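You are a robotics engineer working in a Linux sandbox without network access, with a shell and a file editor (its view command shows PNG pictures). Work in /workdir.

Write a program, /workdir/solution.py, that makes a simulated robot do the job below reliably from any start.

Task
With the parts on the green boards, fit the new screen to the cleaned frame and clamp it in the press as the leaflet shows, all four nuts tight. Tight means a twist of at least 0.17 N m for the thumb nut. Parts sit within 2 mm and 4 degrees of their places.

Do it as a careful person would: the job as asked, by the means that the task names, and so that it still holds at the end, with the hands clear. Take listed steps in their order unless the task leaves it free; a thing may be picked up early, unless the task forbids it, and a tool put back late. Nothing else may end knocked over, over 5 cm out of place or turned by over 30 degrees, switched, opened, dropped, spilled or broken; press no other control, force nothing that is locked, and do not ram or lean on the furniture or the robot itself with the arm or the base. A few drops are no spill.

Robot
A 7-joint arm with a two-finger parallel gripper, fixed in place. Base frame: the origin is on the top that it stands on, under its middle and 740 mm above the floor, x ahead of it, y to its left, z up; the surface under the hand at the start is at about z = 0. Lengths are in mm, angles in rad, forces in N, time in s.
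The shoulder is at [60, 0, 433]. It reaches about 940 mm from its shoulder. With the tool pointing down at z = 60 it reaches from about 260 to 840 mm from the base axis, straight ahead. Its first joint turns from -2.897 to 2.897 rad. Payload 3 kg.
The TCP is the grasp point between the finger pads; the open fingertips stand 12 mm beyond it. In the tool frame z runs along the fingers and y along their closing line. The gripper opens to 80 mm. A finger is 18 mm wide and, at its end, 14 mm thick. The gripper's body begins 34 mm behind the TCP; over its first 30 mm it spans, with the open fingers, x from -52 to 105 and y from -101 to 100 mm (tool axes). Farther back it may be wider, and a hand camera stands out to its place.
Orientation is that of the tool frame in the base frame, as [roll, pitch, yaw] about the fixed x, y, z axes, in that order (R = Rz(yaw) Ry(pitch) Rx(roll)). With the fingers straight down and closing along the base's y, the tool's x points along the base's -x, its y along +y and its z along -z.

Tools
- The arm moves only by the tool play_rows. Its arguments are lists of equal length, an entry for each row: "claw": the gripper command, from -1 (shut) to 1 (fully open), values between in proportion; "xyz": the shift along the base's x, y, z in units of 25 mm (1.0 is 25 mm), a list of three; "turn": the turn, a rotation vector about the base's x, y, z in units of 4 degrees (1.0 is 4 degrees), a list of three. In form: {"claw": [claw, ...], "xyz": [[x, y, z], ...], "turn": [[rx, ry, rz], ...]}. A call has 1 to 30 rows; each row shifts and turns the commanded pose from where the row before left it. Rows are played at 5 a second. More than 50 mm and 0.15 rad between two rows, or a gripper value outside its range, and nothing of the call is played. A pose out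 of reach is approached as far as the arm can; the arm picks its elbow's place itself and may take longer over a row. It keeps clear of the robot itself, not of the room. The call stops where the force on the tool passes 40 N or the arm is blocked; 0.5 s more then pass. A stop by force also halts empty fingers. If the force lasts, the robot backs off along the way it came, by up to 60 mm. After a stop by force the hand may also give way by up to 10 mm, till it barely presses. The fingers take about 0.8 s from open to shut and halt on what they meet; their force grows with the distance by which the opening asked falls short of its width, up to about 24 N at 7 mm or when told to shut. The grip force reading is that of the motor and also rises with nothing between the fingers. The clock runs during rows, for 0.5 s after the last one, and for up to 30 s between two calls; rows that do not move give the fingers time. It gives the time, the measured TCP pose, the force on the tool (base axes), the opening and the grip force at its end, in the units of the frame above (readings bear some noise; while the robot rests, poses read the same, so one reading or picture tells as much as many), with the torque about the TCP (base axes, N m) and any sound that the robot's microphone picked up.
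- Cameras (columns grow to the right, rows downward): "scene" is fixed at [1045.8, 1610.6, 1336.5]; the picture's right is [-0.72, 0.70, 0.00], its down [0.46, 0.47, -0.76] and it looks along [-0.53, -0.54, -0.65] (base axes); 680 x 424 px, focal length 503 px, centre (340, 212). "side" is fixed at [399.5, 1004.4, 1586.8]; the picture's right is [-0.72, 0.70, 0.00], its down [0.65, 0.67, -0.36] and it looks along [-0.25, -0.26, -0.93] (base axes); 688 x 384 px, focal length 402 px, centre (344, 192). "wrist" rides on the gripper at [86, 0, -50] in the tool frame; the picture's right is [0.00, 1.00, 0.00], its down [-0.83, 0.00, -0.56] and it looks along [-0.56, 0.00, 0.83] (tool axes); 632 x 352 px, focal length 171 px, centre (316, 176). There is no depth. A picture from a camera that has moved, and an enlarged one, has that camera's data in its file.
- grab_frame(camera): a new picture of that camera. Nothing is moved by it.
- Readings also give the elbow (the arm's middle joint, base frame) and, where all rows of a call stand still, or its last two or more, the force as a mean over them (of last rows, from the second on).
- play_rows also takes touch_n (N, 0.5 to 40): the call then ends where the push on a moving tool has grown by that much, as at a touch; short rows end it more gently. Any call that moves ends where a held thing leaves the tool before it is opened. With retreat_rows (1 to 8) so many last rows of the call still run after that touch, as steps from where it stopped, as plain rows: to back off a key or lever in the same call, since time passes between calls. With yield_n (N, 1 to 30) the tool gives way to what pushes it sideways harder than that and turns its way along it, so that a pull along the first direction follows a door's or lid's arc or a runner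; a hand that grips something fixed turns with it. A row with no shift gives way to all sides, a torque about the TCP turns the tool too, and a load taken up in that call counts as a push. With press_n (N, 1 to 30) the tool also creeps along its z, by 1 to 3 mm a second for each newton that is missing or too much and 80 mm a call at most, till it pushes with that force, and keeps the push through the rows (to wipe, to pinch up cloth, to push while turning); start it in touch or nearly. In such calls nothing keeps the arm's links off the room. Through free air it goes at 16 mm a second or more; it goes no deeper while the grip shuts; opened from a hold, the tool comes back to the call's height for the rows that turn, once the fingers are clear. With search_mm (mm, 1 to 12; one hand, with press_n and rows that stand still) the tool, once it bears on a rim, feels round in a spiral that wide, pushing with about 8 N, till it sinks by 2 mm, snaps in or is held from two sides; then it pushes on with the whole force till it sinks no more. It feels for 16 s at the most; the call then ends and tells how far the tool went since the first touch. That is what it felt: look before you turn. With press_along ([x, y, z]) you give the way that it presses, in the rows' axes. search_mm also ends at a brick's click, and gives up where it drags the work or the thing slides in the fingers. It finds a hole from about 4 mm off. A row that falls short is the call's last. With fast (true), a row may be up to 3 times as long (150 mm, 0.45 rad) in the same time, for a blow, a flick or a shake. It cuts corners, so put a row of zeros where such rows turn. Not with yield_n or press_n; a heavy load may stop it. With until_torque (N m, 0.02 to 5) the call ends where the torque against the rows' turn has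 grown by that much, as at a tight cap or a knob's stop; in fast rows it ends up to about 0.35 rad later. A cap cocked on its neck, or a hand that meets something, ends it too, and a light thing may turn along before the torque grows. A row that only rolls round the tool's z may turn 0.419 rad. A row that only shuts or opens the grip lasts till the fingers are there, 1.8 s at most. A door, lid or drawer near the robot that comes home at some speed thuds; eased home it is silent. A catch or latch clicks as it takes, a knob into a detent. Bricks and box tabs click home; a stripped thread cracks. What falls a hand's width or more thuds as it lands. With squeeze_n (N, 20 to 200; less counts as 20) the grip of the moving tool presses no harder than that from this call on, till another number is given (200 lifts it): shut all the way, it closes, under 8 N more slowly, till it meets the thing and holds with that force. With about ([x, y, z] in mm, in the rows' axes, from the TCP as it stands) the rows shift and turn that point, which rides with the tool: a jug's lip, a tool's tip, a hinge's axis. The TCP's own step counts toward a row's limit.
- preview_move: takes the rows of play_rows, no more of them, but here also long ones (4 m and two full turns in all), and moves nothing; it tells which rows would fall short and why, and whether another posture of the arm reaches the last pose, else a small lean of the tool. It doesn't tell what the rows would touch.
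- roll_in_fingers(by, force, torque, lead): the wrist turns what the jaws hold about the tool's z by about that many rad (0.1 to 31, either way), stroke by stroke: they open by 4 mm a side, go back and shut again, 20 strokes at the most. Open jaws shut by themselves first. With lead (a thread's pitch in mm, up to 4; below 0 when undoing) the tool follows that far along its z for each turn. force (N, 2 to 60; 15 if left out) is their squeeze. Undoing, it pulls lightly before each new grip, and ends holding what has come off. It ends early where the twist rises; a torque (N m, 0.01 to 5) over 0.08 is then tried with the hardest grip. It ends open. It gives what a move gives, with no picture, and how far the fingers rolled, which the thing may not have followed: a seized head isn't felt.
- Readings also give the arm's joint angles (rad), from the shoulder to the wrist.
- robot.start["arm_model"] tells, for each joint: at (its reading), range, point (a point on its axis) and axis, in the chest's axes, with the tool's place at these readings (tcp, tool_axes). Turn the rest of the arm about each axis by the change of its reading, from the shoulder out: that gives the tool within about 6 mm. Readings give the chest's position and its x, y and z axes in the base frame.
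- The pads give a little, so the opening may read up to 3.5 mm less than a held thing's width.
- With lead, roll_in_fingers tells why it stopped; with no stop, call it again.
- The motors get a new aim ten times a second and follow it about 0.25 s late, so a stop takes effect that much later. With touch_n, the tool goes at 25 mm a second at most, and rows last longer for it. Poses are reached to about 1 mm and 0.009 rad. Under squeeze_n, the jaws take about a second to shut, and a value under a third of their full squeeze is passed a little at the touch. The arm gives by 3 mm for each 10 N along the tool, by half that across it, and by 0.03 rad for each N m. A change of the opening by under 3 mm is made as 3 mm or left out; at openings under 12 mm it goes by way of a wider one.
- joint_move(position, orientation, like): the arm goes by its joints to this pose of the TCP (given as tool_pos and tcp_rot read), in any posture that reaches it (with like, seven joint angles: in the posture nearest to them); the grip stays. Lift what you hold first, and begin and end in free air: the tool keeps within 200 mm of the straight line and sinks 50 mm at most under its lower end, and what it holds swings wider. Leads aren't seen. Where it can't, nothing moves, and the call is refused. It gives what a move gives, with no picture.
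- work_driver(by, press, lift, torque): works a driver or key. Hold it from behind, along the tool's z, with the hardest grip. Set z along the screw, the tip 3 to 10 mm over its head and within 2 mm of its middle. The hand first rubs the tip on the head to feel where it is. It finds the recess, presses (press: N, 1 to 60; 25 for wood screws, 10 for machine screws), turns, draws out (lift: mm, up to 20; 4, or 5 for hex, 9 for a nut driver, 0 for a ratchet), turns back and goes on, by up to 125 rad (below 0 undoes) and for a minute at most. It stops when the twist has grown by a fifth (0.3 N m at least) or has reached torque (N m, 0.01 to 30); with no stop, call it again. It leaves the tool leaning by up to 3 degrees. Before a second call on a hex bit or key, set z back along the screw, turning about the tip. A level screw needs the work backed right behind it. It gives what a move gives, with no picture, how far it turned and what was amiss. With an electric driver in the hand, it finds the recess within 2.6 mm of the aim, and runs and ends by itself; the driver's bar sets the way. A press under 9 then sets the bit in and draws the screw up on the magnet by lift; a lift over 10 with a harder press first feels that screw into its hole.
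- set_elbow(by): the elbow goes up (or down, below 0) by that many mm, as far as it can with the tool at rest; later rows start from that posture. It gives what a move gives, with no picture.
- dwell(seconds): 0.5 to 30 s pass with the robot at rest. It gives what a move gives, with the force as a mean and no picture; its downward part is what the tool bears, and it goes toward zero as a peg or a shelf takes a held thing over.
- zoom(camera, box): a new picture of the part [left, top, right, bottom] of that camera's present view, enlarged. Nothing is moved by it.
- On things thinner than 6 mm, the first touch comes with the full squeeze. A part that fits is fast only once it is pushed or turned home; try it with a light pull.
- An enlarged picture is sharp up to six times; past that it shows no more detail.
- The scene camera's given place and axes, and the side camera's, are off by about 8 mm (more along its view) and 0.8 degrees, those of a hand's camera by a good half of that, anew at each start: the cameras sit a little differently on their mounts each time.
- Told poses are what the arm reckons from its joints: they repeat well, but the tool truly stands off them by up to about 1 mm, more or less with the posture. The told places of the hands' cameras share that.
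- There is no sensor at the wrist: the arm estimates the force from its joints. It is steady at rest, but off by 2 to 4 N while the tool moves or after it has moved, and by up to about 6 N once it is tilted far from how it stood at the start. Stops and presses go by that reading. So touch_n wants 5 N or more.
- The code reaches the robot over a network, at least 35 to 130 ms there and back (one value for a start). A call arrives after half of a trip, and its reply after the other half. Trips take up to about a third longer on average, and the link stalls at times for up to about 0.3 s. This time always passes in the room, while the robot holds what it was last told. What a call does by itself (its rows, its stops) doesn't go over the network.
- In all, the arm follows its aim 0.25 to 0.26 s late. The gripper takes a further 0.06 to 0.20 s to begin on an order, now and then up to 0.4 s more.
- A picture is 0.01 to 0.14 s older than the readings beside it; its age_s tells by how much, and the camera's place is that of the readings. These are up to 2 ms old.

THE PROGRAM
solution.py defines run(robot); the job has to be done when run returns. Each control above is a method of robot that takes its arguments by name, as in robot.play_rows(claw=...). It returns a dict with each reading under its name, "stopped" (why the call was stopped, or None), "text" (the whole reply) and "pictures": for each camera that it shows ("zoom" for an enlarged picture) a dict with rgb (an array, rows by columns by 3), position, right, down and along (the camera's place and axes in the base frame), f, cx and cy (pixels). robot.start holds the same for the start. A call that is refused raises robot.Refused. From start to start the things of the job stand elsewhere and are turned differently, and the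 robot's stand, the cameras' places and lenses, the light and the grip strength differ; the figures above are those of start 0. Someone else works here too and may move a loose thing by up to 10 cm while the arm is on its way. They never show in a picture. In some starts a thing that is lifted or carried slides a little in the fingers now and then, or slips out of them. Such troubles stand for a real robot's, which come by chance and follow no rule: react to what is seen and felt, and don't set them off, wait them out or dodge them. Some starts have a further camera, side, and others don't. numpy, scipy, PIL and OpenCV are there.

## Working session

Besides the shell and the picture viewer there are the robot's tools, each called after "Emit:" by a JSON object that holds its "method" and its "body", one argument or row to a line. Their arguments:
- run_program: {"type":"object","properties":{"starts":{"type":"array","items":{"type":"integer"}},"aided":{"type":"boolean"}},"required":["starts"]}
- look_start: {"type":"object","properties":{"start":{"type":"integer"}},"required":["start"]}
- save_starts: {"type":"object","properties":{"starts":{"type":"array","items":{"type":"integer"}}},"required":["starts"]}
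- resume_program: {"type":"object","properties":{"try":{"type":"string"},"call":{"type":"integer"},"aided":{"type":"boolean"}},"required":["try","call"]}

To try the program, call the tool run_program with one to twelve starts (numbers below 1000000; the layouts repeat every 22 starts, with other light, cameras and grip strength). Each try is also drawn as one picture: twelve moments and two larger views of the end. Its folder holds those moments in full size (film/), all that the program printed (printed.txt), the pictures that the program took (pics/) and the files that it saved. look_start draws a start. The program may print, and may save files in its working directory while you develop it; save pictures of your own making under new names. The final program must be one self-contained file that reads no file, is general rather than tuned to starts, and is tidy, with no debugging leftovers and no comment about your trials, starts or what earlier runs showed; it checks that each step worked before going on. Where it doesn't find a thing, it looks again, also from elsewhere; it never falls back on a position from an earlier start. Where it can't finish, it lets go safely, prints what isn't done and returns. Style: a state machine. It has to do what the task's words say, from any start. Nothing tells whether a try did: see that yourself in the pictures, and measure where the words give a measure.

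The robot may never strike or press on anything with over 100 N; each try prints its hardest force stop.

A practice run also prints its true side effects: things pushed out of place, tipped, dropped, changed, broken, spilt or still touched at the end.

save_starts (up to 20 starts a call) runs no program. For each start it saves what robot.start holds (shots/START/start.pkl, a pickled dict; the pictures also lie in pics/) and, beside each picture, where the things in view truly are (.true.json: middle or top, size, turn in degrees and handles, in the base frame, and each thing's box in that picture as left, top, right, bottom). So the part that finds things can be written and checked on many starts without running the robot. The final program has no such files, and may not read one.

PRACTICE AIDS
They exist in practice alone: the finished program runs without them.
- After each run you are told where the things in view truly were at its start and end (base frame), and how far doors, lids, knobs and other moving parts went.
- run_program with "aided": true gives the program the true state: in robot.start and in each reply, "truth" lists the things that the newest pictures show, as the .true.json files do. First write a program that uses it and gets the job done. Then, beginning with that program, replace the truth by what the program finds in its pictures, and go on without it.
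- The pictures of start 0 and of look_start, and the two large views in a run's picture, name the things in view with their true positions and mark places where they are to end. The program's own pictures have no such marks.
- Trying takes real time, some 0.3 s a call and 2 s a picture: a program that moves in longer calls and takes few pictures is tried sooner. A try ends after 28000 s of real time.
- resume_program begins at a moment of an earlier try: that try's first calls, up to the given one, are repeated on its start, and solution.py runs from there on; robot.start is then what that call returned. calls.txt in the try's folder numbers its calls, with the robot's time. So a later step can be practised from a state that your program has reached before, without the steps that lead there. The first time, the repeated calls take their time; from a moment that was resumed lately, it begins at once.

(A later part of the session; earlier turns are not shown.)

```bash
cd /workdir && ls && cat build.sh && wc -l src/*.py *.py && cat src/a_geometry.py src/b_models.py src/c_things.py
```

```text
__pycache__
base.py
build.sh
cal2.pkl
cal3.pkl
calls.py
dev.py
dev_cal.py
devtail.py
exp.py
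frw.pkl
grid.py
meas.py
mont.py
o1.txt
o2.txt
ortho.py
pics
pre.py
runs
shots
show.py
solution.py
src
st017.pkl
st020.pkl
st021.pkl
start0
t1.py
t10.py
t11.py
t12.py
t13.py
t14.py
t15.py
t16.py
t17.py
t18.py
t19.py
t2.py
t20.py
t21.py
t22.py
t23.py
t24.py
t25.py
t26.py
t27.py
t28.py
t29.py
t3.py
t4.py
t5.py
t6.py
t7.py
t8.py
t9.py
truth_all.pkl
truthtab.py
v
#!/bin/bash
# build.sh [final | file...]
cd /workdir; cat src/[a-z]_*.py > solution.py
if [ "$1" != final ]; then cat devtail.py "$@" >> solution.py; fi
python3 -m py_compile solution.py && wc -l solution.py
    90 src/a_geometry.py
   157 src/b_models.py
   177 src/c_things.py
   123 src/d_vision.py
   126 src/e_fitting.py
   126 src/f_recognition.py
    87 src/g_hand.py
   197 src/h_arm.py
    74 src/i_bench.py
   199 src/j_scout.py
   164 src/k_grips.py
    79 base.py
     4 calls.py
    35 dev.py
    36 dev_cal.py
    30 devtail.py
    13 exp.py
    15 grid.py
    68 meas.py
    16 mont.py
    15 ortho.py
    37 pre.py
    11 show.py
  1534 solution.py
    46 t1.py
     6 t10.py
    14 t11.py
    22 t12.py
    11 t13.py
    19 t14.py
    15 t15.py
    25 t16.py
    20 t17.py
     7 t18.py
    28 t19.py
    33 t2.py
    18 t20.py
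    49 t21.py
    23 t22.py
    38 t23.py
    36 t24.py
    10 t25.py
     9 t26.py
    10 t27.py
     8 t28.py
    17 t29.py
    17 t3.py
    15 t4.py
    22 t5.py
    11 t6.py
     7 t7.py
    27 t8.py
    16 t9.py
    24 truthtab.py
  4016 total
import copy
import itertools

import cv2
import numpy as np
from scipy.sparse import coo_matrix
from scipy.sparse.csgraph import connected_components
from scipy.spatial import ConvexHull, cKDTree
from scipy.spatial.transform import Rotation

# ----------------------------------------------------------------------------------------------
# Geometry. Poses are 4 x 4 matrices, lengths are in mm.
# ----------------------------------------------------------------------------------------------

X, Y, Z = np.eye(3)


def unit(v):
    v = np.asarray(v, float)
    return v / np.maximum(np.linalg.norm(v, axis=-1, keepdims=True), 1e-12)


def pose(position=(0, 0, 0), axes=np.eye(3)):
    result = np.eye(4)
    result[:3, :3], result[:3, 3] = axes, position
    return result


def shift(x=0.0, y=0.0, z=0.0):
    return pose((x, y, z))


def turn(axis, degrees):
    return pose(axes=Rotation.from_rotvec(unit(axis) * np.radians(degrees)).as_matrix())


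def nudge(step):
    """The pose made of a shift step[:3] and a rotation vector step[3:]."""
    return pose(step[:3], Rotation.from_rotvec(step[3:]).as_matrix())


def inverse(p):
    return pose(-p[:3, :3].T @ p[:3, 3], p[:3, :3].T)


def place(p, points):
    return np.asarray(points, float) @ p[:3, :3].T + p[:3, 3]


def difference(goal, now):
    """The shift and the rotation vector, in base axes, that take one pose to another."""
    rotation = Rotation.from_matrix(goal[:3, :3] @ now[:3, :3].T).as_rotvec()
    return np.r_[goal[:3, 3] - now[:3, 3], rotation]


def moved(p, step):
    """A pose shifted and turned about its own origin by a step in base axes."""
    return pose(p[:3, 3] + step[:3], Rotation.from_rotvec(step[3:]).as_matrix() @ p[:3, :3])


def angle(a, b):
    return np.degrees(np.arccos(np.clip(unit(a) @ unit(b), -1, 1)))


def heading(v):
    return np.degrees(np.arctan2(v[1], v[0]))


def wrap(degrees, period=360):
    return (degrees + period / 2) % period - period / 2


def upright(p):
    """A pose turned about its origin, by the shortest way, until its z points up."""
    axis = np.cross(p[:3, 2], Z) if p[2, 2] > -0.999 else p[:3, 1]
    return moved(p, np.r_[0, 0, 0, unit(axis) * np.radians(tilt(p))])


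def tilt(p):
    return angle(p[:3, 2], Z)


def tool_down(yaw, pitch=0.0):
    """Fingers down and the camera looking along yaw; pitch lifts the camera's side."""
    return turn(Z, yaw) @ turn(Y, 180 + pitch)


def grid(xs, ys, z=0.0):
    gx, gy = np.meshgrid(xs, ys)
    return np.dstack([gx, gy, np.full(gx.shape, float(z))])


# ----------------------------------------------------------------------------------------------
# Models. A thing is told by samples of its edges, samples of its skin, and boxes that hide.
# ----------------------------------------------------------------------------------------------

POINT, TANGENT, FACE_A, FACE_B, OUTWARD = (slice(i, i + 3) for i in range(0, 15, 3))
ROUNDED, CONTRAST = 15, 16
NORMAL, COLOUR = slice(3, 6), 6


class Model:
    def __init__(self, edges=(), skin=(), boxes=()):
        self.edges = np.reshape(edges, (-1, 17)).astype(float)
        self.skin = np.reshape(skin, (-1, 7)).astype(float)
        self.boxes = list(boxes)

    def __add__(self, other):
        return Model(np.vstack([self.edges, other.edges]), np.vstack([self.skin, other.skin]),
                     self.boxes + other.boxes)

    def at(self, p):
        result = Model(self.edges, self.skin, [(p @ middle, half) for middle, half in self.boxes])
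        for rows, directions in ((result.edges, (TANGENT, FACE_A, FACE_B, OUTWARD)), (result.skin, (NORMAL,))):
            rows[:, POINT] = place(p, rows[:, POINT])
            for part in directions:
                rows[:, part] = rows[:, part] @ p[:3, :3].T
        return result

    def seen_from(self, eye, boxes=()):
        """The edges and the skin that face an eye and that no box hides."""
        sight = eye - self.edges[:, POINT]
        a, b = ((sight * self.edges[:, face]).sum(1) > 0 for face in (FACE_A, FACE_B))
        edges = self.edges[np.where(self.edges[:, ROUNDED] > 0, a != b, a | b)]
        facing = (unit(eye - self.skin[:, POINT]) * self.skin[:, NORMAL]).sum(1) > 0.25
        skin = self.skin[facing & (self.skin[:, COLOUR] >= 0)]
        return [rows[~hidden(rows[:, POINT], eye, self.boxes + list(boxes))] for rows in (edges, skin)]


def box(low, high):
    low, high = np.minimum(low, high), np.maximum(low, high)
    return pose((low + high) / 2), (high - low) / 2


def hidden(points, eye, boxes):
    result = np.zeros(len(points), bool)
    for middle, half in boxes:
        start = place(inverse(middle), points)
        way = place(inverse(middle), eye) - start + 1e-9
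        near, far = (-half - start) / way, (half - start) / way
        enters, leaves = np.minimum(near, far).max(1), np.maximum(near, far).min(1)
        result |= (enters < leaves) & (leaves > 0) & (enters < 1)
    return result


def distance_to(points, boxes):
    """How far points are from the nearest box; below zero inside one."""
    result = np.full(len(points), np.inf)
    for middle, half in boxes:
        beyond = abs(place(inverse(middle), points)) - half
        gap = np.linalg.norm(np.maximum(beyond, 0), axis=1) + np.minimum(beyond.max(1), 0)
        result = np.minimum(result, gap)
    return result


def rectangle(length, width, radius=0.0, centre=(0, 0)):
    """A counter-clockwise outline."""
    points = []
    for quarter, (sx, sy) in enumerate(((1, 1), (-1, 1), (-1, -1), (1, -1))):
        arc = np.radians(90 * quarter + (np.linspace(0, 90, 7) if radius else np.zeros(1)))
        corner = np.array([sx * (length / 2 - radius), sy * (width / 2 - radius)])
        points.append(corner + radius * np.c_[np.cos(arc), np.sin(arc)])
    return np.vstack(points) + centre


def circle(diameter, centre=(0, 0)):
    arc = np.radians(np.arange(0, 360, 7.5))
    return diameter / 2 * np.c_[np.cos(arc), np.sin(arc)] + centre


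def edge_model(points, tangents, face_a, face_b, outward, rounded=0, contrast=0):
    rows = np.empty((len(points), 17))
    rows[:, POINT], rows[:, TANGENT], rows[:, OUTWARD] = points, tangents, outward
    rows[:, FACE_A], rows[:, FACE_B] = face_a, face_b
    rows[:, ROUNDED], rows[:, CONTRAST] = rounded, contrast
    return Model(edges=rows)


def skin_model(points, normals, colour):
    rows = np.empty((len(points), 7))
    rows[:, POINT], rows[:, NORMAL], rows[:, COLOUR] = points, normals, colour
    return Model(skin=rows)


def along(outline, z, step, closed=True):
    """Evenly spaced points of an outline, with their tangents and outward normals."""
    outline = np.asarray(outline, float)
    sides = (np.roll(outline, -1, 0) - outline)[:None if closed else -1]
    ends = np.cumsum(np.linalg.norm(sides, axis=1))
    count = max(int(round(ends[-1] / step)), 12 if closed else 2)
    at = (np.arange(count) + 0.5) * ends[-1] / count
    index = np.searchsorted(ends, at)
    tangents = np.c_[unit(sides)[index], np.zeros(count)]
    flat = outline[index] + sides[index] - tangents[:, :2] * (ends[index] - at)[:, None]
    return np.c_[flat, np.full(count, z)], tangents, np.cross(tangents, Z)


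def mark(outline, z, step, contrast=0, facing=Z, closed=True):
    """An outline drawn on a face; contrast is 1 where it is brighter inside, -1 where darker."""
    points, tangents, outward = along(outline, z, step, closed)
    return edge_model(points, tangents, facing, facing, outward, 0, contrast)


def patch(outline, z, step, colour=-1, facing=Z, holes=()):
    """The skin of a level face."""
    def inside(shape, point):
        return cv2.pointPolygonTest(np.float32(shape), tuple(point[:2]), False) > 0

    low, high = np.min(outline, 0), np.max(outline, 0)
    counts = np.maximum(np.round((high - low) / step), 2)
    points = grid(*(a + (np.arange(n) + 0.5) * (b - a) / n for a, b, n in zip(low, high, counts)), z)
    points = [p for p in points.reshape(-1, 3) if inside(outline, p) and not any(inside(h, p) for h in holes)]
    return skin_model(np.reshape(points, (-1, 3)), facing, colour)


def wall(outline, bottom, top, step, colour=-1):
    """The skin of upright sides."""
    count = max(int(round((top - bottom) / step)), 1)
    rings = (along(outline, bottom + (i + 0.5) * (top - bottom) / count, step) for i in range(count))
    return sum((skin_model(points, outward, colour) for points, _, outward in rings), Model())


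def prism(outline, bottom, top, step, contrast=0):
    """The edges of an upright convex prism. Edges of rounded sides show only in outline."""
    model = Model()
    for z, facing in ((top, Z), (bottom, -Z)):
        points, tangents, outward = along(outline, z, step)
        model += edge_model(points, tangents, facing, outward, outward + facing, 0, contrast)
    after = np.cross(np.c_[unit(np.roll(outline, -1, 0) - outline), np.zeros(len(outline))], Z)
    before = np.roll(after, 1, 0)
    rounded = (after * before).sum(1) > 0.8
    count = int((top - bottom) / step)
    for i in range(count):
        points = np.c_[outline, np.full(len(outline), bottom + (i + 0.5) * (top - bottom) / count)]
        model += edge_model(points, Z, before, after, before + after, rounded, contrast)
    return model


def solid(outline, bottom, top, step, colour=-1, contrast=0, holes=()):
    """The edges and the skin of an upright convex prism."""
    faces = patch(outline, top, step, colour, Z, holes) + patch(outline, bottom, step, colour, -Z, holes)
    return prism(outline, bottom, top, step, contrast) + wall(outline, bottom, top, step, colour) + faces


def core(x, y, bottom, top):
    """A box inside a solid, which hides what is behind it."""
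    return Model(boxes=[box((-x, -y, bottom), (x, y, top))])


# ----------------------------------------------------------------------------------------------
# The things of the job. The press's frame lies on its top, with x along the arrow; a part's
# frame lies in its middle, with the axes that it has in the press.
# ----------------------------------------------------------------------------------------------

DARK, NOT_DARK, PALE, YELLOW, ORANGE, RED, GREEN, BLUE = range(8)


def corners(x, y):
    return [(x, y), (-x, y), (-x, -y), (x, -y)]


STUDS, STUD_HEIGHT = corners(52.2, 41.1), 33.0
PRESS_OUTLINE = rectangle(184.8, 108.6, 6)
READER_POCKET, EARPIECE_POCKET, SELFIE_POCKET = (-43.9, 0), (57.9, -16), (57.9, 0)
FRAME_FLOOR, FRAME_RIM = 2.75, 3.9


def press_model():
    arrow = np.array([(0, -3), (8, -3), (8, -7.5), (18.5, 0), (8, 7.5), (8, 3), (0, 3)]) + (12.95, 44.2)
    model = mark(PRESS_OUTLINE, -1.06, 5, -1) + mark(arrow, 0, 2, 1) + patch(arrow, 0, 2, YELLOW)
    model += patch(rectangle(170, 70), 0, 12, DARK)
    for hole, stud in zip(corners(76.85, 15.05), STUDS):
        model += mark(circle(5.1, hole), 0, 2, -1) + mark(circle(4.1, stud), STUD_HEIGHT, 2)
    return model


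def press_points():
    """The press as an obstacle."""
    model = patch(PRESS_OUTLINE, 0, 3) + wall(PRESS_OUTLINE, -12, 0.5, 2)
    for stud, rib in zip(STUDS, corners(31, 32.5)):
        model += wall(circle(6, stud), 0, STUD_HEIGHT, 1.5) + patch(circle(6, stud), STUD_HEIGHT, 1)
        model += patch(rectangle(18, 3, 0, rib), 6.3, 1)
    return model.skin[:, POINT]


def stop_model():
    model = solid(rectangle(16, 50, 2), -1.1, 8.5, 2, YELLOW) + core(7.2, 24.2, -0.8, 8.2)
    for y in (-15.05, 15.05):
        model += solid(circle(4.7, (0, y)), -7.6, -1.5, 1.2, PALE)
    return model


def frame_model():
    bay = [(-53.6, -23.15), (28.05, -23.15), (28.05, 23.15), (-53.6, 23.15),
           (-53.6, 9.3), (-34.85, 9.3), (-34.85, -9.3), (-53.6, -9.3)]
    dark = [np.array(bay), rectangle(17.45, 47.4, 1.5, (40.8, 0)), rectangle(8.7, 11.5, 2, (57.7, 17.4))]
    pockets = [rectangle(11.4, 12.4, 0, READER_POCKET), rectangle(7.4, 13.4, 0, EARPIECE_POCKET),
               rectangle(9.4, 9.4, 0, SELFIE_POCKET)]
    sheet = rectangle(120.6, 52.4, 2.5, (2.7, 0))
    model = solid(rectangle(136, 60, 8.2), -4, FRAME_RIM, 4) + mark(rectangle(133.4, 57.4, 6.8), FRAME_RIM, 5, -1)
    model += mark(sheet, FRAME_FLOOR, 3, 1) + patch(sheet, FRAME_FLOOR, 4, PALE, holes=dark + pockets)
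    model += patch(dark[0], FRAME_FLOOR, 9, DARK)
    return sum((mark(outline, FRAME_FLOOR, 2.5, -1) for outline in dark + pockets), model)


def lens_model(length, width, lens, height, colour):
    model = solid(rectangle(length, width, 0.3), -1.8, 2, 1, colour, holes=[circle(lens + 0.5)])
    model += patch(circle(lens - 2), height, 1, DARK) + patch(circle(lens - 2), -1.8, 1, NOT_DARK, -Z)
    return model + mark(circle(lens), height, 0.7, -1)


def earpiece_model():
    grille = rectangle(5.2, 11.2)
    model = solid(rectangle(6.9, 12.9, 0.3), -1.9, 1.9, 1, DARK, -1, [grille])
    return model + mark(grille, 1.9, 1, 1) + patch(grille, 1.9, 1.5, PALE) + patch(grille, -1.9, 1, DARK, -Z)


def screen_model():
    outline, tab = rectangle(133, 57, 6.6), rectangle(9.35, 12.6, 2, (59.8, -17.6))
    model = mark(outline, 1, 3, -1) + patch(outline, 1, 9, DARK, holes=[tab]) + patch(outline, 1, 4)
    return model + wall(outline, -1, 1, 2) + mark(tab, 1, 1.5) + patch(tab, 1, 2, RED)


def sleeve_model():
    model = solid(circle(13.9), -8, 8, 1.5, PALE, holes=[circle(8.3)])
    for side in (1, -1):
        model += mark(circle(8.3), 8 * side, 1.5, -1, side * Z) + mark(circle(6.55), 7.25 * side, 1, -1, side * Z)
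    return model


def plate_model():
    model = solid(rectangle(137.8, 103.8, 6), -15, -7, 4) + solid(circle(21.8), -7, 15.2, 2.5, DARK, -1)
    return sum((mark(circle(7.1, stud), -7, 2) for stud in STUDS), model + core(7, 7, -7, 15))


def nut_model():
    bore = [circle(7.5)]
    model = solid(circle(24.2), -3.5, 7.5, 2, YELLOW, holes=bore) + solid(circle(14), -7.5, -3.5, 2, YELLOW, holes=bore)
    model += mark(bore[0], 7.5, 1.2, -1) + mark(bore[0], -7.5, 1.2, -1, -Z)
    return model + core(8.3, 8.3, -3.2, 7.2) + core(8.3, 8.3, -3.2, 7.2).at(turn(Z, 45))


def board(length, width, z, gap):
    """The green board around a part that lies in its own place."""
    return skin_model(along(rectangle(length + 2 * gap, width + 2 * gap, gap), z, gap / 3)[0], Z, GREEN)


def leans(axes, angles):
    return [turn(axis, degrees) for axis in axes for degrees in angles]


def rolls(axis, angles, z):
    return [shift(z=z) @ turn(axis, degrees) @ shift(z=-z) for degrees in angles]


class Part:
    """A kind of part.

    folds: into how many like pieces a full turn about its z falls (0: it is round).
    sign: the colour, or the heights above the bench, by which it is first noticed.
    leans: how it may lie if it isn't upright. twins: other poses in which it looks much the same.
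    body: the length, width, bottom and top of what the fingers hold.
    bite: how far below that top the fingertips should be.
    entry: how far above its seat it first meets something. drop: from how far it may be let go.
    rests: the tilts at which it stays put on the bench. home: what is around it in its own place.
    """

    def __init__(self, name, model, folds, sign, leans, body, bite, entry, drop, rests=(0,), twins=(), home=None):
        self.name, self.model, self.folds, self.sign, self.leans = name, model, folds, sign, leans
        self.body, self.bite, self.entry, self.drop = body, bite, entry, drop
        self.rests, self.twins, self.home = rests, twins, home
        self.points = np.vstack([model.edges[:, POINT], model.skin[:, POINT]])
        self.low, self.high = self.points.min(0), self.points.max(0)
        self.radius = np.linalg.norm(self.points, axis=1).max()
        self.large = self.radius > 50

    def upright_turns(self, step):
        return [turn(Z, yaw) for yaw in (np.arange(0, 360 / self.folds, step) if self.folds else [0])]

    def leaning_turns(self, step):
        return [turn(Z, yaw) @ lean for lean in self.leans for yaw in np.arange(0, 360, step)]

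    def like_turns(self):
        return [turn(Z, yaw) for yaw in np.arange(0, 360, 360 / (self.folds or 24))]

    def box(self, where):
        middle, half = box(self.low, self.high)
        return where @ middle, half


PRESS, PRESS_POINTS = press_model(), press_points()
SLANTS, TUMBLES = leans((X, Y), (8, -8)), leans((X, Y), (25, 50, 90)) + [turn(X, 180)]
STOP = Part("end stop", stop_model(), 2, YELLOW, leans([Y], (35, 55, 90, 180)) + leans([X], (15, 90)),
            (16, 50, -1.1, 8.5), bite=7, entry=7, drop=3, rests=(0, 50, 90), twins=rolls(Y, (90, 180, 270), 3.7))
FRAME = Part("frame", frame_model(), 1, (5, 30), SLANTS,
             (120, 60, -4, FRAME_RIM), bite=4.5, entry=10, drop=0, twins=[turn(Z, 180)])
READER = Part("fingerprint reader", lens_model(10.9, 11.9, 5.9, 2.1, ORANGE), 2, ORANGE, TUMBLES,
              (11, 12, -1.8, 2), bite=2.2, entry=4, drop=3.5, rests=(0, 90), twins=[turn(Z, 90), turn(X, 180)])
EARPIECE = Part("earpiece", earpiece_model(), 2, (-1, 30), TUMBLES, (7, 13, -1.9, 1.9), bite=2, entry=4, drop=6,
                rests=(0, 90), twins=[turn(X, 180)], home=board(7, 13, -2, 5))
SELFIE = Part("selfie camera", lens_model(8.7, 8.7, 6.5, 2.45, PALE), 4, (-1, 30), TUMBLES, (9, 9, -1.8, 2),
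              bite=2.2, entry=4, drop=4.5, rests=(0, 90), twins=[turn(X, 180)], home=board(9, 9, -2, 5))
SCREEN = Part("screen", screen_model(), 1, (1, 30), SLANTS,
              (118, 57, -1, 1), bite=1.6, entry=1.2, drop=2.2, twins=[turn(Z, 180)])
PAD = Part("pad", solid(rectangle(126, 52, 6), -2.4, 3.2, 4, RED), 2, RED, SLANTS,
           (112, 52, -3.2, 3.2), bite=4.5, entry=0, drop=0)
SLEEVE = Part("sleeve", sleeve_model(), 0, (9, 32), leans([Y], (25, 50, 70, 90)),
              (14, 14, -8, 8), bite=8, entry=33, drop=5, rests=(0, 90))
PLATE = Part("plate", plate_model(), 2, (26, 62), SLANTS, (22, 22, -7, 15.2), bite=16, entry=17, drop=0)
NUT = Part("thumb nut", nut_model(), 0, YELLOW, leans([Y], (20, 43, 65, 90, 135, 180)),
           (24.5, 24.5, -3.5, 7.5), bite=9, entry=9, drop=0, rests=(0, 90), twins=rolls(Y, [180], 2))

# The leaflet's steps: each part, what it is placed by (the press or the frame), and its seat there.
CROSSWISE = [STUDS[i] for i in (0, 2, 1, 3)]
STEPS = ([(STOP, PRESS, (x, 0, 1.2)) for x in (-76.85, 76.85)]
         + [(FRAME, PRESS, (0, 0, 4.05)),
            (READER, FRAME, (*READER_POCKET, FRAME_FLOOR - 2)),
            (EARPIECE, FRAME, (*EARPIECE_POCKET, FRAME_FLOOR - 2)),
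            (SELFIE, FRAME, (*SELFIE_POCKET, FRAME_FLOOR - 2.3)),
            (SCREEN, FRAME, (0, 0, FRAME_FLOOR + 0.9)),
            (PAD, FRAME, (0, 0, FRAME_FLOOR + 5.3))]
         + [(SLEEVE, PRESS, (*stud, 8)) for stud in STUDS]
         + [(PLATE, PRESS, (0, 0, 31))]
         + [(NUT, PRESS, (*stud, 31.5)) for stud in CROSSWISE])
```

```bash
cd /workdir && cat src/d_vision.py src/e_fitting.py src/f_recognition.py
```

```text
# ----------------------------------------------------------------------------------------------
# Pictures: projection, colours, heights from several views, and the fitting of models.
# ----------------------------------------------------------------------------------------------

class View:
    """A picture with the pose of the camera, and of the tool that carried it."""

    def __init__(self, picture, camera, tool=None, white=(1.0, 1.0, 1.0)):
        self.rgb = picture["rgb"].astype("f4") / np.float32(white)
        self.size = np.array(self.rgb.shape[1::-1])
        self.f = picture["f"]
        self.centre = np.array([picture["cx"], picture["cy"]]) - 0.5
        self.camera, self.tool = camera, tool
        self.cache = {}

    @property
    def eye(self):
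        return self.camera[:3, 3]

    def within(self, frame):
        """The same picture, with its camera told in another frame."""
        other = copy.copy(self)
        other.camera = inverse(frame) @ self.camera
        return other

    def project(self, points):
        local = (points - self.eye) @ self.camera[:3, :3]
        return local[..., :2] / np.maximum(local[..., 2:], 1e-3) * self.f + self.centre

    def rays(self, pixels):
        flat = (pixels - self.centre) / self.f
        return np.concatenate([flat, np.ones_like(flat[..., :1])], -1) @ self.camera[:3, :3].T

    def at_height(self, pixels, z):
        rays = self.rays(pixels)
        return self.eye + rays * ((z - self.eye[2]) / np.minimum(rays[..., 2], -1e-3))[..., None]

    def contains(self, pixels, margin=0):
        return ((pixels >= margin) & (pixels <= self.size - 1 - margin)).all(-1)

    def scale(self, point):
        """Pixels to a millimetre at a point."""
        return self.f / max((point - self.eye) @ self.camera[:3, 2], 1.0)

    def blurred(self, sigma):
        level = int(np.clip(np.round(2 * np.log2(sigma)), -1, 7))
        if level not in self.cache:
            self.cache[level] = cv2.GaussianBlur(self.rgb, (0, 0), 2 ** (level / 2))
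        return self.cache[level]

    def sample(self, pixels, sigma=0.7):
        pixels = pixels.astype("f4")
        return cv2.remap(self.blurred(sigma), pixels[..., 0], pixels[..., 1], cv2.INTER_LINEAR,
                         borderMode=cv2.BORDER_REPLICATE)

    def homography(self, z):
        """From a level plane at height z to the picture."""
        lens = np.array([[self.f, 0, self.centre[0]], [0, self.f, self.centre[1]], [0, 0, 1]])
        return lens @ self.camera[:3, :3].T @ np.c_[X, Y, z * Z - self.eye]


def likeness(image, colour):
    """How well, from 0 to 1, the pixels of a white-balanced picture pass for a colour."""
    def above(values, low, high):
        return np.clip((values - low) / (high - low), 0, 1)

    hue, saturation, value = np.moveaxis(cv2.cvtColor(np.float32(image), cv2.COLOR_RGB2HSV), -1, 0)
    if colour in (DARK, NOT_DARK):
        dark = above(value, 120, 80) * above(saturation * value, 40, 25)
        return dark if colour == DARK else 1 - dark
    if colour == PALE:
        return above(value, 55, 95) * above(saturation, 0.28, 0.18)
    middle, width = {YELLOW: (48, 11), ORANGE: (24, 7), RED: (0, 10), GREEN: (150, 18), BLUE: (210, 15)}[colour]
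    vivid = above(saturation, 0.2, 0.3) if colour == GREEN else above(saturation, 0.28, 0.42)
    return above(abs(wrap(hue - middle)), width + 6, width) * vivid * above(value, 25, 45)


def white_of(picture):
    """The gains that turn the bench's white into a grey of 200."""
    pixels = picture["rgb"].reshape(-1, 3).astype(float)
    light = pixels.min(1)
    low, high = np.percentile(light, (85, 97))
    return np.median(pixels[(light >= low) & (light <= high)], 0) / 200


def relief(views, heights, shrink):
    """Points on the edges that the views agree on, found by sweeping a level plane."""
    size = tuple(views[0].size // shrink)
    small = np.array([[1, 0, 0.5 - shrink / 2], [0, 1, 0.5 - shrink / 2], [0, 0, shrink]])
    details = []
    for view in views:
        image = np.log(cv2.resize(view.rgb, size, interpolation=cv2.INTER_AREA) + 20)
        details.append(cv2.GaussianBlur(image, (0, 0), 0.7) - cv2.GaussianBlur(image, (0, 0), 1.6))

    def window(image):
        return cv2.blur(cv2.transform(image, np.ones((1, 3), "f4")), (5, 5))

    points = []
    for view, detail in zip(views, details):
        energy = window(detail * detail)
        sharp = cv2.transform(detail * detail, np.ones((1, 3), "f4"))
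        floor = max(4 * np.median(sharp), 1e-4)
        rows, columns = np.nonzero((sharp > floor) & (energy > floor))
        gaps = [np.linalg.norm(other.eye - view.eye) for other in views]
        others = np.argsort(gaps)[1:6]
        likeness = np.empty((len(heights), len(others), len(rows)), "f4")
        for i, z in enumerate(heights):
            back = np.linalg.inv(small @ view.homography(z))
            for j, k in enumerate(others):
                warped = cv2.warpPerspective(details[k], small @ views[k].homography(z) @ back, size,
                                             flags=cv2.INTER_LINEAR | cv2.WARP_INVERSE_MAP)
                both = (energy + window(warped * warped))[rows, columns]
                likeness[i, j] = 2 * window(warped * detail)[rows, columns] / both
        score = np.sort(likeness, 1)[:, -2:].mean(1)
        best = score.argmax(0)
        apart = abs(np.arange(len(heights))[:, None] - best) > 3
        sure = (score.max(0) > 0.75) & (score.max(0) > np.where(apart, score, -1).max(0) + 0.15)
        sure &= best < len(heights) - 1
        pixels = (np.c_[columns, rows][sure] + 0.5) * shrink - 0.5
        points.append(view.at_height(pixels, heights[best[sure]]))
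    return points


def shade(image):
    """The picture on a scale on which a shadow counts for less than a change of colour."""
    logs = np.log(image + 40)
    return logs + 1.5 * (logs - logs.mean(-1, keepdims=True))

def match_edges(view, edges, reach):
    """Looks across each edge sample, reach mm either way, for an edge in the picture.

    Gives the samples that are in the picture, the normals of the planes through the eye that
    hold the edges found, and how clear those edges are (0 to 1).
    """
    pixels = view.project(edges[:, POINT])
    inside = view.contains(pixels, 4)
    edges, pixels = edges[inside], pixels[inside]
    points = edges[:, POINT]
    if not len(points):
        return points, points, np.zeros(0)
    tangent = unit(view.project(points + 0.01 * edges[:, TANGENT]) - pixels)
    normal = tangent[:, ::-1] * (1, -1)
    outward = view.project(points + 0.01 * edges[:, OUTWARD]) - pixels
    normal *= np.where((outward * normal).sum(1) < 0, -1, 1)[:, None]
    span = max(reach * view.scale(points.mean(0)), 1.5)
    step = max(span / 10, 0.5)
    offsets = step * np.arange(-round(span / step) - 2, round(span / step) + 3)
    line = pixels[:, None] + offsets[:, None] * normal[:, None]
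    left, middle, right = (view.sample(line + 2 * k * step * tangent[:, None], 0.8 * step) for k in (-1, 0, 1))
    profile = (left + middle + right) / 3
    slope = profile[:, :-2] - profile[:, 2:]
    steepness = np.linalg.norm(slope, axis=2) * np.where(edges[:, CONTRAST, None] * slope.sum(2) < 0, -1, 1)
    peak = steepness[:, 1:-1] >= np.maximum(np.maximum(steepness[:, :-2], steepness[:, 2:]), 0)
    strength = peak * np.linalg.norm(shade(profile[:, 1:-3]) - shade(profile[:, 3:-1]), axis=2)
    rows, best = np.arange(len(points)), (np.sqrt(strength) * (1 - 0.6 * (offsets[2:-2] / span) ** 2)).argmax(1)
    before, top, after = (steepness[rows, best + i] for i in range(3))
    found = offsets[best + 2] + step * np.clip(0.5 * (before - after) / np.minimum(before - 2 * top + after, -1e-6), -1, 1)
    noise = 0.03 + np.linalg.norm(shade(left[rows, best + 2]) - shade(right[rows, best + 2]), axis=1) / 2
    clarity = strength[rows, best] ** 2 / (strength[rows, best] ** 2 + noise ** 2)
    depth = -((pixels - view.centre) * normal).sum(1) - found
    return points, unit(np.c_[normal, depth / view.f]) @ view.camera[:3, :3].T, clarity


def edge_equations(view, model, reach, boxes=()):
    """The model's edge samples, their planes, their distances from those, and weights."""
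    points, planes, clarity = match_edges(view, model.seen_from(view.eye, boxes)[0], reach)
    errors = ((points - view.eye) * planes).sum(1)
    tolerance = max(reach / 2, 0.8 / view.scale(points.mean(0))) if len(points) else 1.0
    return points, planes, errors, clarity / (1 + (errors / tolerance) ** 2) ** 2


def lever(points, planes, about):
    """How the distances from the planes change with a step of the points about a place."""
    return np.c_[planes, np.cross(points - about, planes)]


def fit(model, start, views, reaches, leeway=(30, 30, 30, 1, 1, 1), boxes=()):
    """Fits a model to pictures. Leeway is how far, in mm and rad, it is likely to be from start.

    Gives the pose and the share of its edges that the pictures bear out.
    """
    where, spring = start, np.diag(1 / np.array(leeway, float) ** 2)
    for reach in reaches:
        matrix, pull, weights = np.zeros((6, 6)), np.zeros(6), []
        placed = model.at(where)
        for view in views:
            points, planes, errors, weight = edge_equations(view, placed, reach, boxes)
            change = lever(points, planes, where[:3, 3])
            matrix += change.T @ (change * weight[:, None]) / reach ** 2
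            pull -= change.T @ (weight * errors) / reach ** 2
            weights.extend(weight)
        damping = np.diag([0.1, 0.1, 0.1, 10, 10, 10])
        where = moved(where, np.linalg.solve(matrix + spring + damping, pull + spring @ difference(start, where)))
    return where, np.sum(weights) / max(len(weights), 10)


def feature_maps(view, points, step, colours):
    """Edge directions and colours of a picture, at a level grid of points."""
    pixels = view.project(points)
    image = view.sample(pixels, 0.5 * step * view.scale(points.mean((0, 1))))
    slope = (cv2.Sobel(shade(image), -1, 1, 0) + 1j * cv2.Sobel(shade(image), -1, 0, 1)) / 8
    either, signed = (slope ** 2).mean(2), slope.mean(2)
    either, signed = either / (abs(either) + 0.03 ** 2), signed / (abs(signed) + 0.03)
    maps = [either.real, either.imag, signed.real, signed.imag] + [likeness(image, c) for c in colours]
    inside = view.contains(pixels)
    return [cv2.GaussianBlur(np.float32(m * inside), (0, 0), 0.7) for m in maps]


def search(model, views, frame, turns, spans, step, count=4):
    """The best poses of a model, with their scores, among the given turns and all shifts of up
    to spans along the axes of a frame whose z points to the cameras' side."""
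    colours = np.unique(model.skin[model.skin[:, COLOUR] >= 0, COLOUR])
    nx, ny, nz = (int(np.ceil(span / step)) for span in spans)
    rim = int(1.3 * np.linalg.norm(model.edges[:, POINT], axis=1).max() / step) + 2
    cells = [step * np.arange(-n - rim, n + rim + 1) for n in (nx, ny)]
    heights = step * np.arange(-nz, nz + 1)
    windows = []
    for view in views:
        maps = np.array([feature_maps(view, place(frame, grid(*cells, z)), step, colours) for z in heights])
        windows.append(np.lib.stride_tricks.sliding_window_view(maps, (2 * ny + 1, 2 * nx + 1), (2, 3)))
    results = []
    for turned in turns:
        placed, total = model.at(turned), 0
        for view, window in zip(views, windows):
            eye = place(inverse(frame), view.eye)

            def flat(points):
                return (eye + (points - eye) * eye[2] / (eye[2] - points[:, 2:]))[:, :2] / step

            edges, skin = (rows[::len(rows) // 70 + 1] for rows in placed.seen_from(eye))
            spots = flat(edges[:, POINT])
            normal = unit(flat(edges[:, POINT] + 0.01 * edges[:, TANGENT]) - spots) @ (-1j, 1)
            normal *= np.sign((((flat(edges[:, POINT] + 0.01 * edges[:, OUTWARD]) - spots) @ (1, 1j)) / normal).real)
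            signed = edges[:, CONTRAST] != 0
            wanted = np.where(signed, -edges[:, CONTRAST] * normal, normal ** 2) / max(len(edges), 1)
            channels = np.r_[2 * signed, 2 * signed + 1, 4 + np.searchsorted(colours, skin[:, COLOUR])]
            weights = np.r_[wanted.real, wanted.imag, np.full(len(skin), 0.5 / max(len(skin), 1))]
            columns, rows = np.clip(np.round(np.r_[spots, spots, flat(skin[:, POINT])]), -rim, rim).astype(int).T + rim
            total = total + np.einsum("s,hsyx->hyx", np.float32(weights), window[:, channels, rows, columns])
        k, j, i = np.unravel_index(total.argmax(), total.shape)
        results.append((total.max() / len(views), frame @ shift((i - nx) * step, (j - ny) * step, heights[k]) @ turned))
    best = []
    for score, where in sorted(results, key=lambda result: -result[0]):
        apart = (difference(where, other) for _, other in best)
        if len(best) < count and all(np.linalg.norm(d[:3]) > 4 * step or np.linalg.norm(d[3:]) > 0.35 for d in apart):
            best.append((score, where))
    return best


# ----------------------------------------------------------------------------------------------
# Telling the parts: roughly in the pictures of a survey, closely in pictures from near by.
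# ----------------------------------------------------------------------------------------------

FREE, LEVEL = (30, 30, 30, 1, 1, 1), (30, 30, 30, 0.002, 0.002, 1)


def colour_share(model, view, boxes=()):
    """How well the least fitting colour of a model's skin is borne out by a picture."""
    skin = model.seen_from(view.eye, boxes)[1]
    skin = skin[view.contains(view.project(skin[:, POINT]))]
    if not len(skin):
        return 0.0
    seen = view.sample(view.project(skin[:, POINT])[None])
    return min(likeness(seen, colour)[0, skin[:, COLOUR] == colour].mean() for colour in set(skin[:, COLOUR]))


def credence(part, where, views, boxes=()):
    """How well pictures bear out a part at a pose. Each picture may be a little off."""
    total = 0.0
    for view in views:
        reach = max(0.3, 1.2 / view.scale(where[:3, 3]))
        near, share = fit(part.model, where, [view], reach * np.array([2, 1.5, 1]), (0.5,) * 3 + (0.01,) * 3, boxes)
        total += share * (1 + 2 * colour_share(part.model.at(near), view, boxes)) / 3
    return total / len(views)


def recognise(part, views, near):
    """The likeliest pose of a part near a point, and its credence."""
    step = np.clip(part.radius / 12, 0.6, 3.5)
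    coarse, fine = step * np.array([2.5, 2, 1.5, 1.5, 1]), (min(step, 1.5), 1, 0.8, 0.6)
    spans, turning = (8 + 0.2 * part.radius,) * 2 + (8,), np.clip(np.degrees(2 * step / part.radius), 5, 12)

    def tried(start, first, then):
        where, _ = fit(part.model, fit(part.model, start, views, coarse, first)[0], views, fine, then)
        return credence(part, where, views) * (1.15 if then is LEVEL else 1 if where[2, 2] > -0.5 else 0.85), where

    standing = search(part.model, views, pose(near), part.upright_turns(turning), spans, step, 3)
    leaning = search(part.model, views, pose(near), part.leaning_turns(turning), spans, 1.3 * step, 5)
    results = [tried(where, LEVEL, LEVEL) for _, where in standing]
    results += [tried(where, first, FREE) for _, where in standing[:1] + leaning for first in (LEVEL, FREE)]
    _, best = max(results, key=lambda result: result[0])
    results += [tried(best @ twin, LEVEL, LEVEL if tilt(best @ twin) < 0.5 else FREE) for twin in part.twins]
    score, best = max(results, key=lambda result: result[0])
    return best @ turn(X, 180) if part is SLEEVE and best[2, 2] < 0 else best, score


class Survey:
    """Pictures of the bench from above, and hunches of where parts are in them.

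    It covers what lies within reach of a middle. If it is astray, it is made for a part that has
    left its place and may lie anyhow.
    """

    CELL = 2.0

    def __init__(self, views, middle, reach, astray):
        self.views, self.astray = views, astray
        self.clouds = relief(views, np.arange(-6, 64, 2.0), 2)
        self.cells = grid(*(np.arange(centre - reach, centre + reach, self.CELL) for centre in middle[:2]), 10)
        self.ranked = {}

    def colour_map(self, colour):
        total, count = 0.0, 0.5
        for view in self.views:
            pixels = view.project(self.cells)
            total += likeness(view.sample(pixels), colour) * view.contains(pixels)
            count += view.contains(pixels)
        return np.float32(total / count)

    def height_map(self, low, high):
        points = np.vstack(self.clouds)
        index = np.round((points[(points[:, 2] > low) & (points[:, 2] < high)] - self.cells[0, 0]) / self.CELL)
        index = index[((index[:, :2] >= 0) & (index[:, :2] < self.cells.shape[1::-1])).all(1)].astype(int)
        result = np.zeros(self.cells.shape[:2], "f4")
        result[index[:, 1], index[:, 0]] = 1
        return result

    def spots(self, part, at_home):
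        """Places that show the sign of a part."""
        if at_home:
            signs = -self.colour_map(GREEN)
        elif isinstance(part.sign, tuple):
            signs = self.height_map(*part.sign)
        else:
            signs = self.colour_map(part.sign)
        size, spacing = (12, 12) if part is PLATE else (min(*part.high[:2], 25), min(1.2 * part.radius, 50))
        signs = cv2.GaussianBlur(signs, (0, 0), 0.7 * size / self.CELL)
        if size < 20:
            signs -= (1 if at_home else 0.7) * cv2.GaussianBlur(signs, (0, 0), 2 * size / self.CELL)
        for _ in range(30 if part.radius > 20 else 150):
            _, strength, _, (column, row) = cv2.minMaxLoc(signs)
            if strength < 0.05:
                return
            cv2.circle(signs, (column, row), int(spacing / self.CELL), 0, -1)
            yield self.cells[row, column]

    def rate(self, part, spot, at_home):
        """How well a part fits near a spot, and its pose there."""
        views = [view for view in self.views if view.contains(view.project(spot), 5)]
        views = sorted(views, key=lambda view: np.linalg.norm(view.eye - spot))[:3]
        if not views:
            return 0.0, pose(spot)
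        step = np.clip(part.radius / 12, 0.7 / views[0].scale(spot), 4)
        span = 12 if part is PLATE else np.clip(0.55 * part.radius, 6, 40)
        turns = part.upright_turns(np.clip(np.degrees(1.5 * step / part.radius), 5, 20))
        if not part.large and not at_home:
            turns += [turn(Z, yaw) @ turn(Y, 90) for yaw in range(0, 360, 15 if part is STOP else 30)]
        model, level, rise = (part.model + part.home, 15, 2) if at_home else (part.model, part.high[2] + 9, 9)
        score, where = search(model, views, shift(*spot[:2], level), turns, (span, span, rise), step, 1)[0]
        if at_home:
            score *= 1.5 * np.mean([colour_share(part.home.at(where), view) for view in views])
        return score * (1 + np.mean([colour_share(part.model.at(where), view) for view in views])) / 2, where

    def hunches(self, part):
        """The scores and poses that are worth a closer look, the best first."""
        if part not in self.ranked:
            at_home = part.home is not None and not self.astray
            self.ranked[part] = kept = []
            for score, where in sorted((self.rate(part, spot, at_home) for spot in self.spots(part, at_home)),
                                       key=lambda rated: -rated[0]):
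                if all(np.linalg.norm((where - other)[:2, 3]) > 0.7 * part.radius for _, other in kept):
                    kept.append((score, where))
        return self.ranked[part]
```

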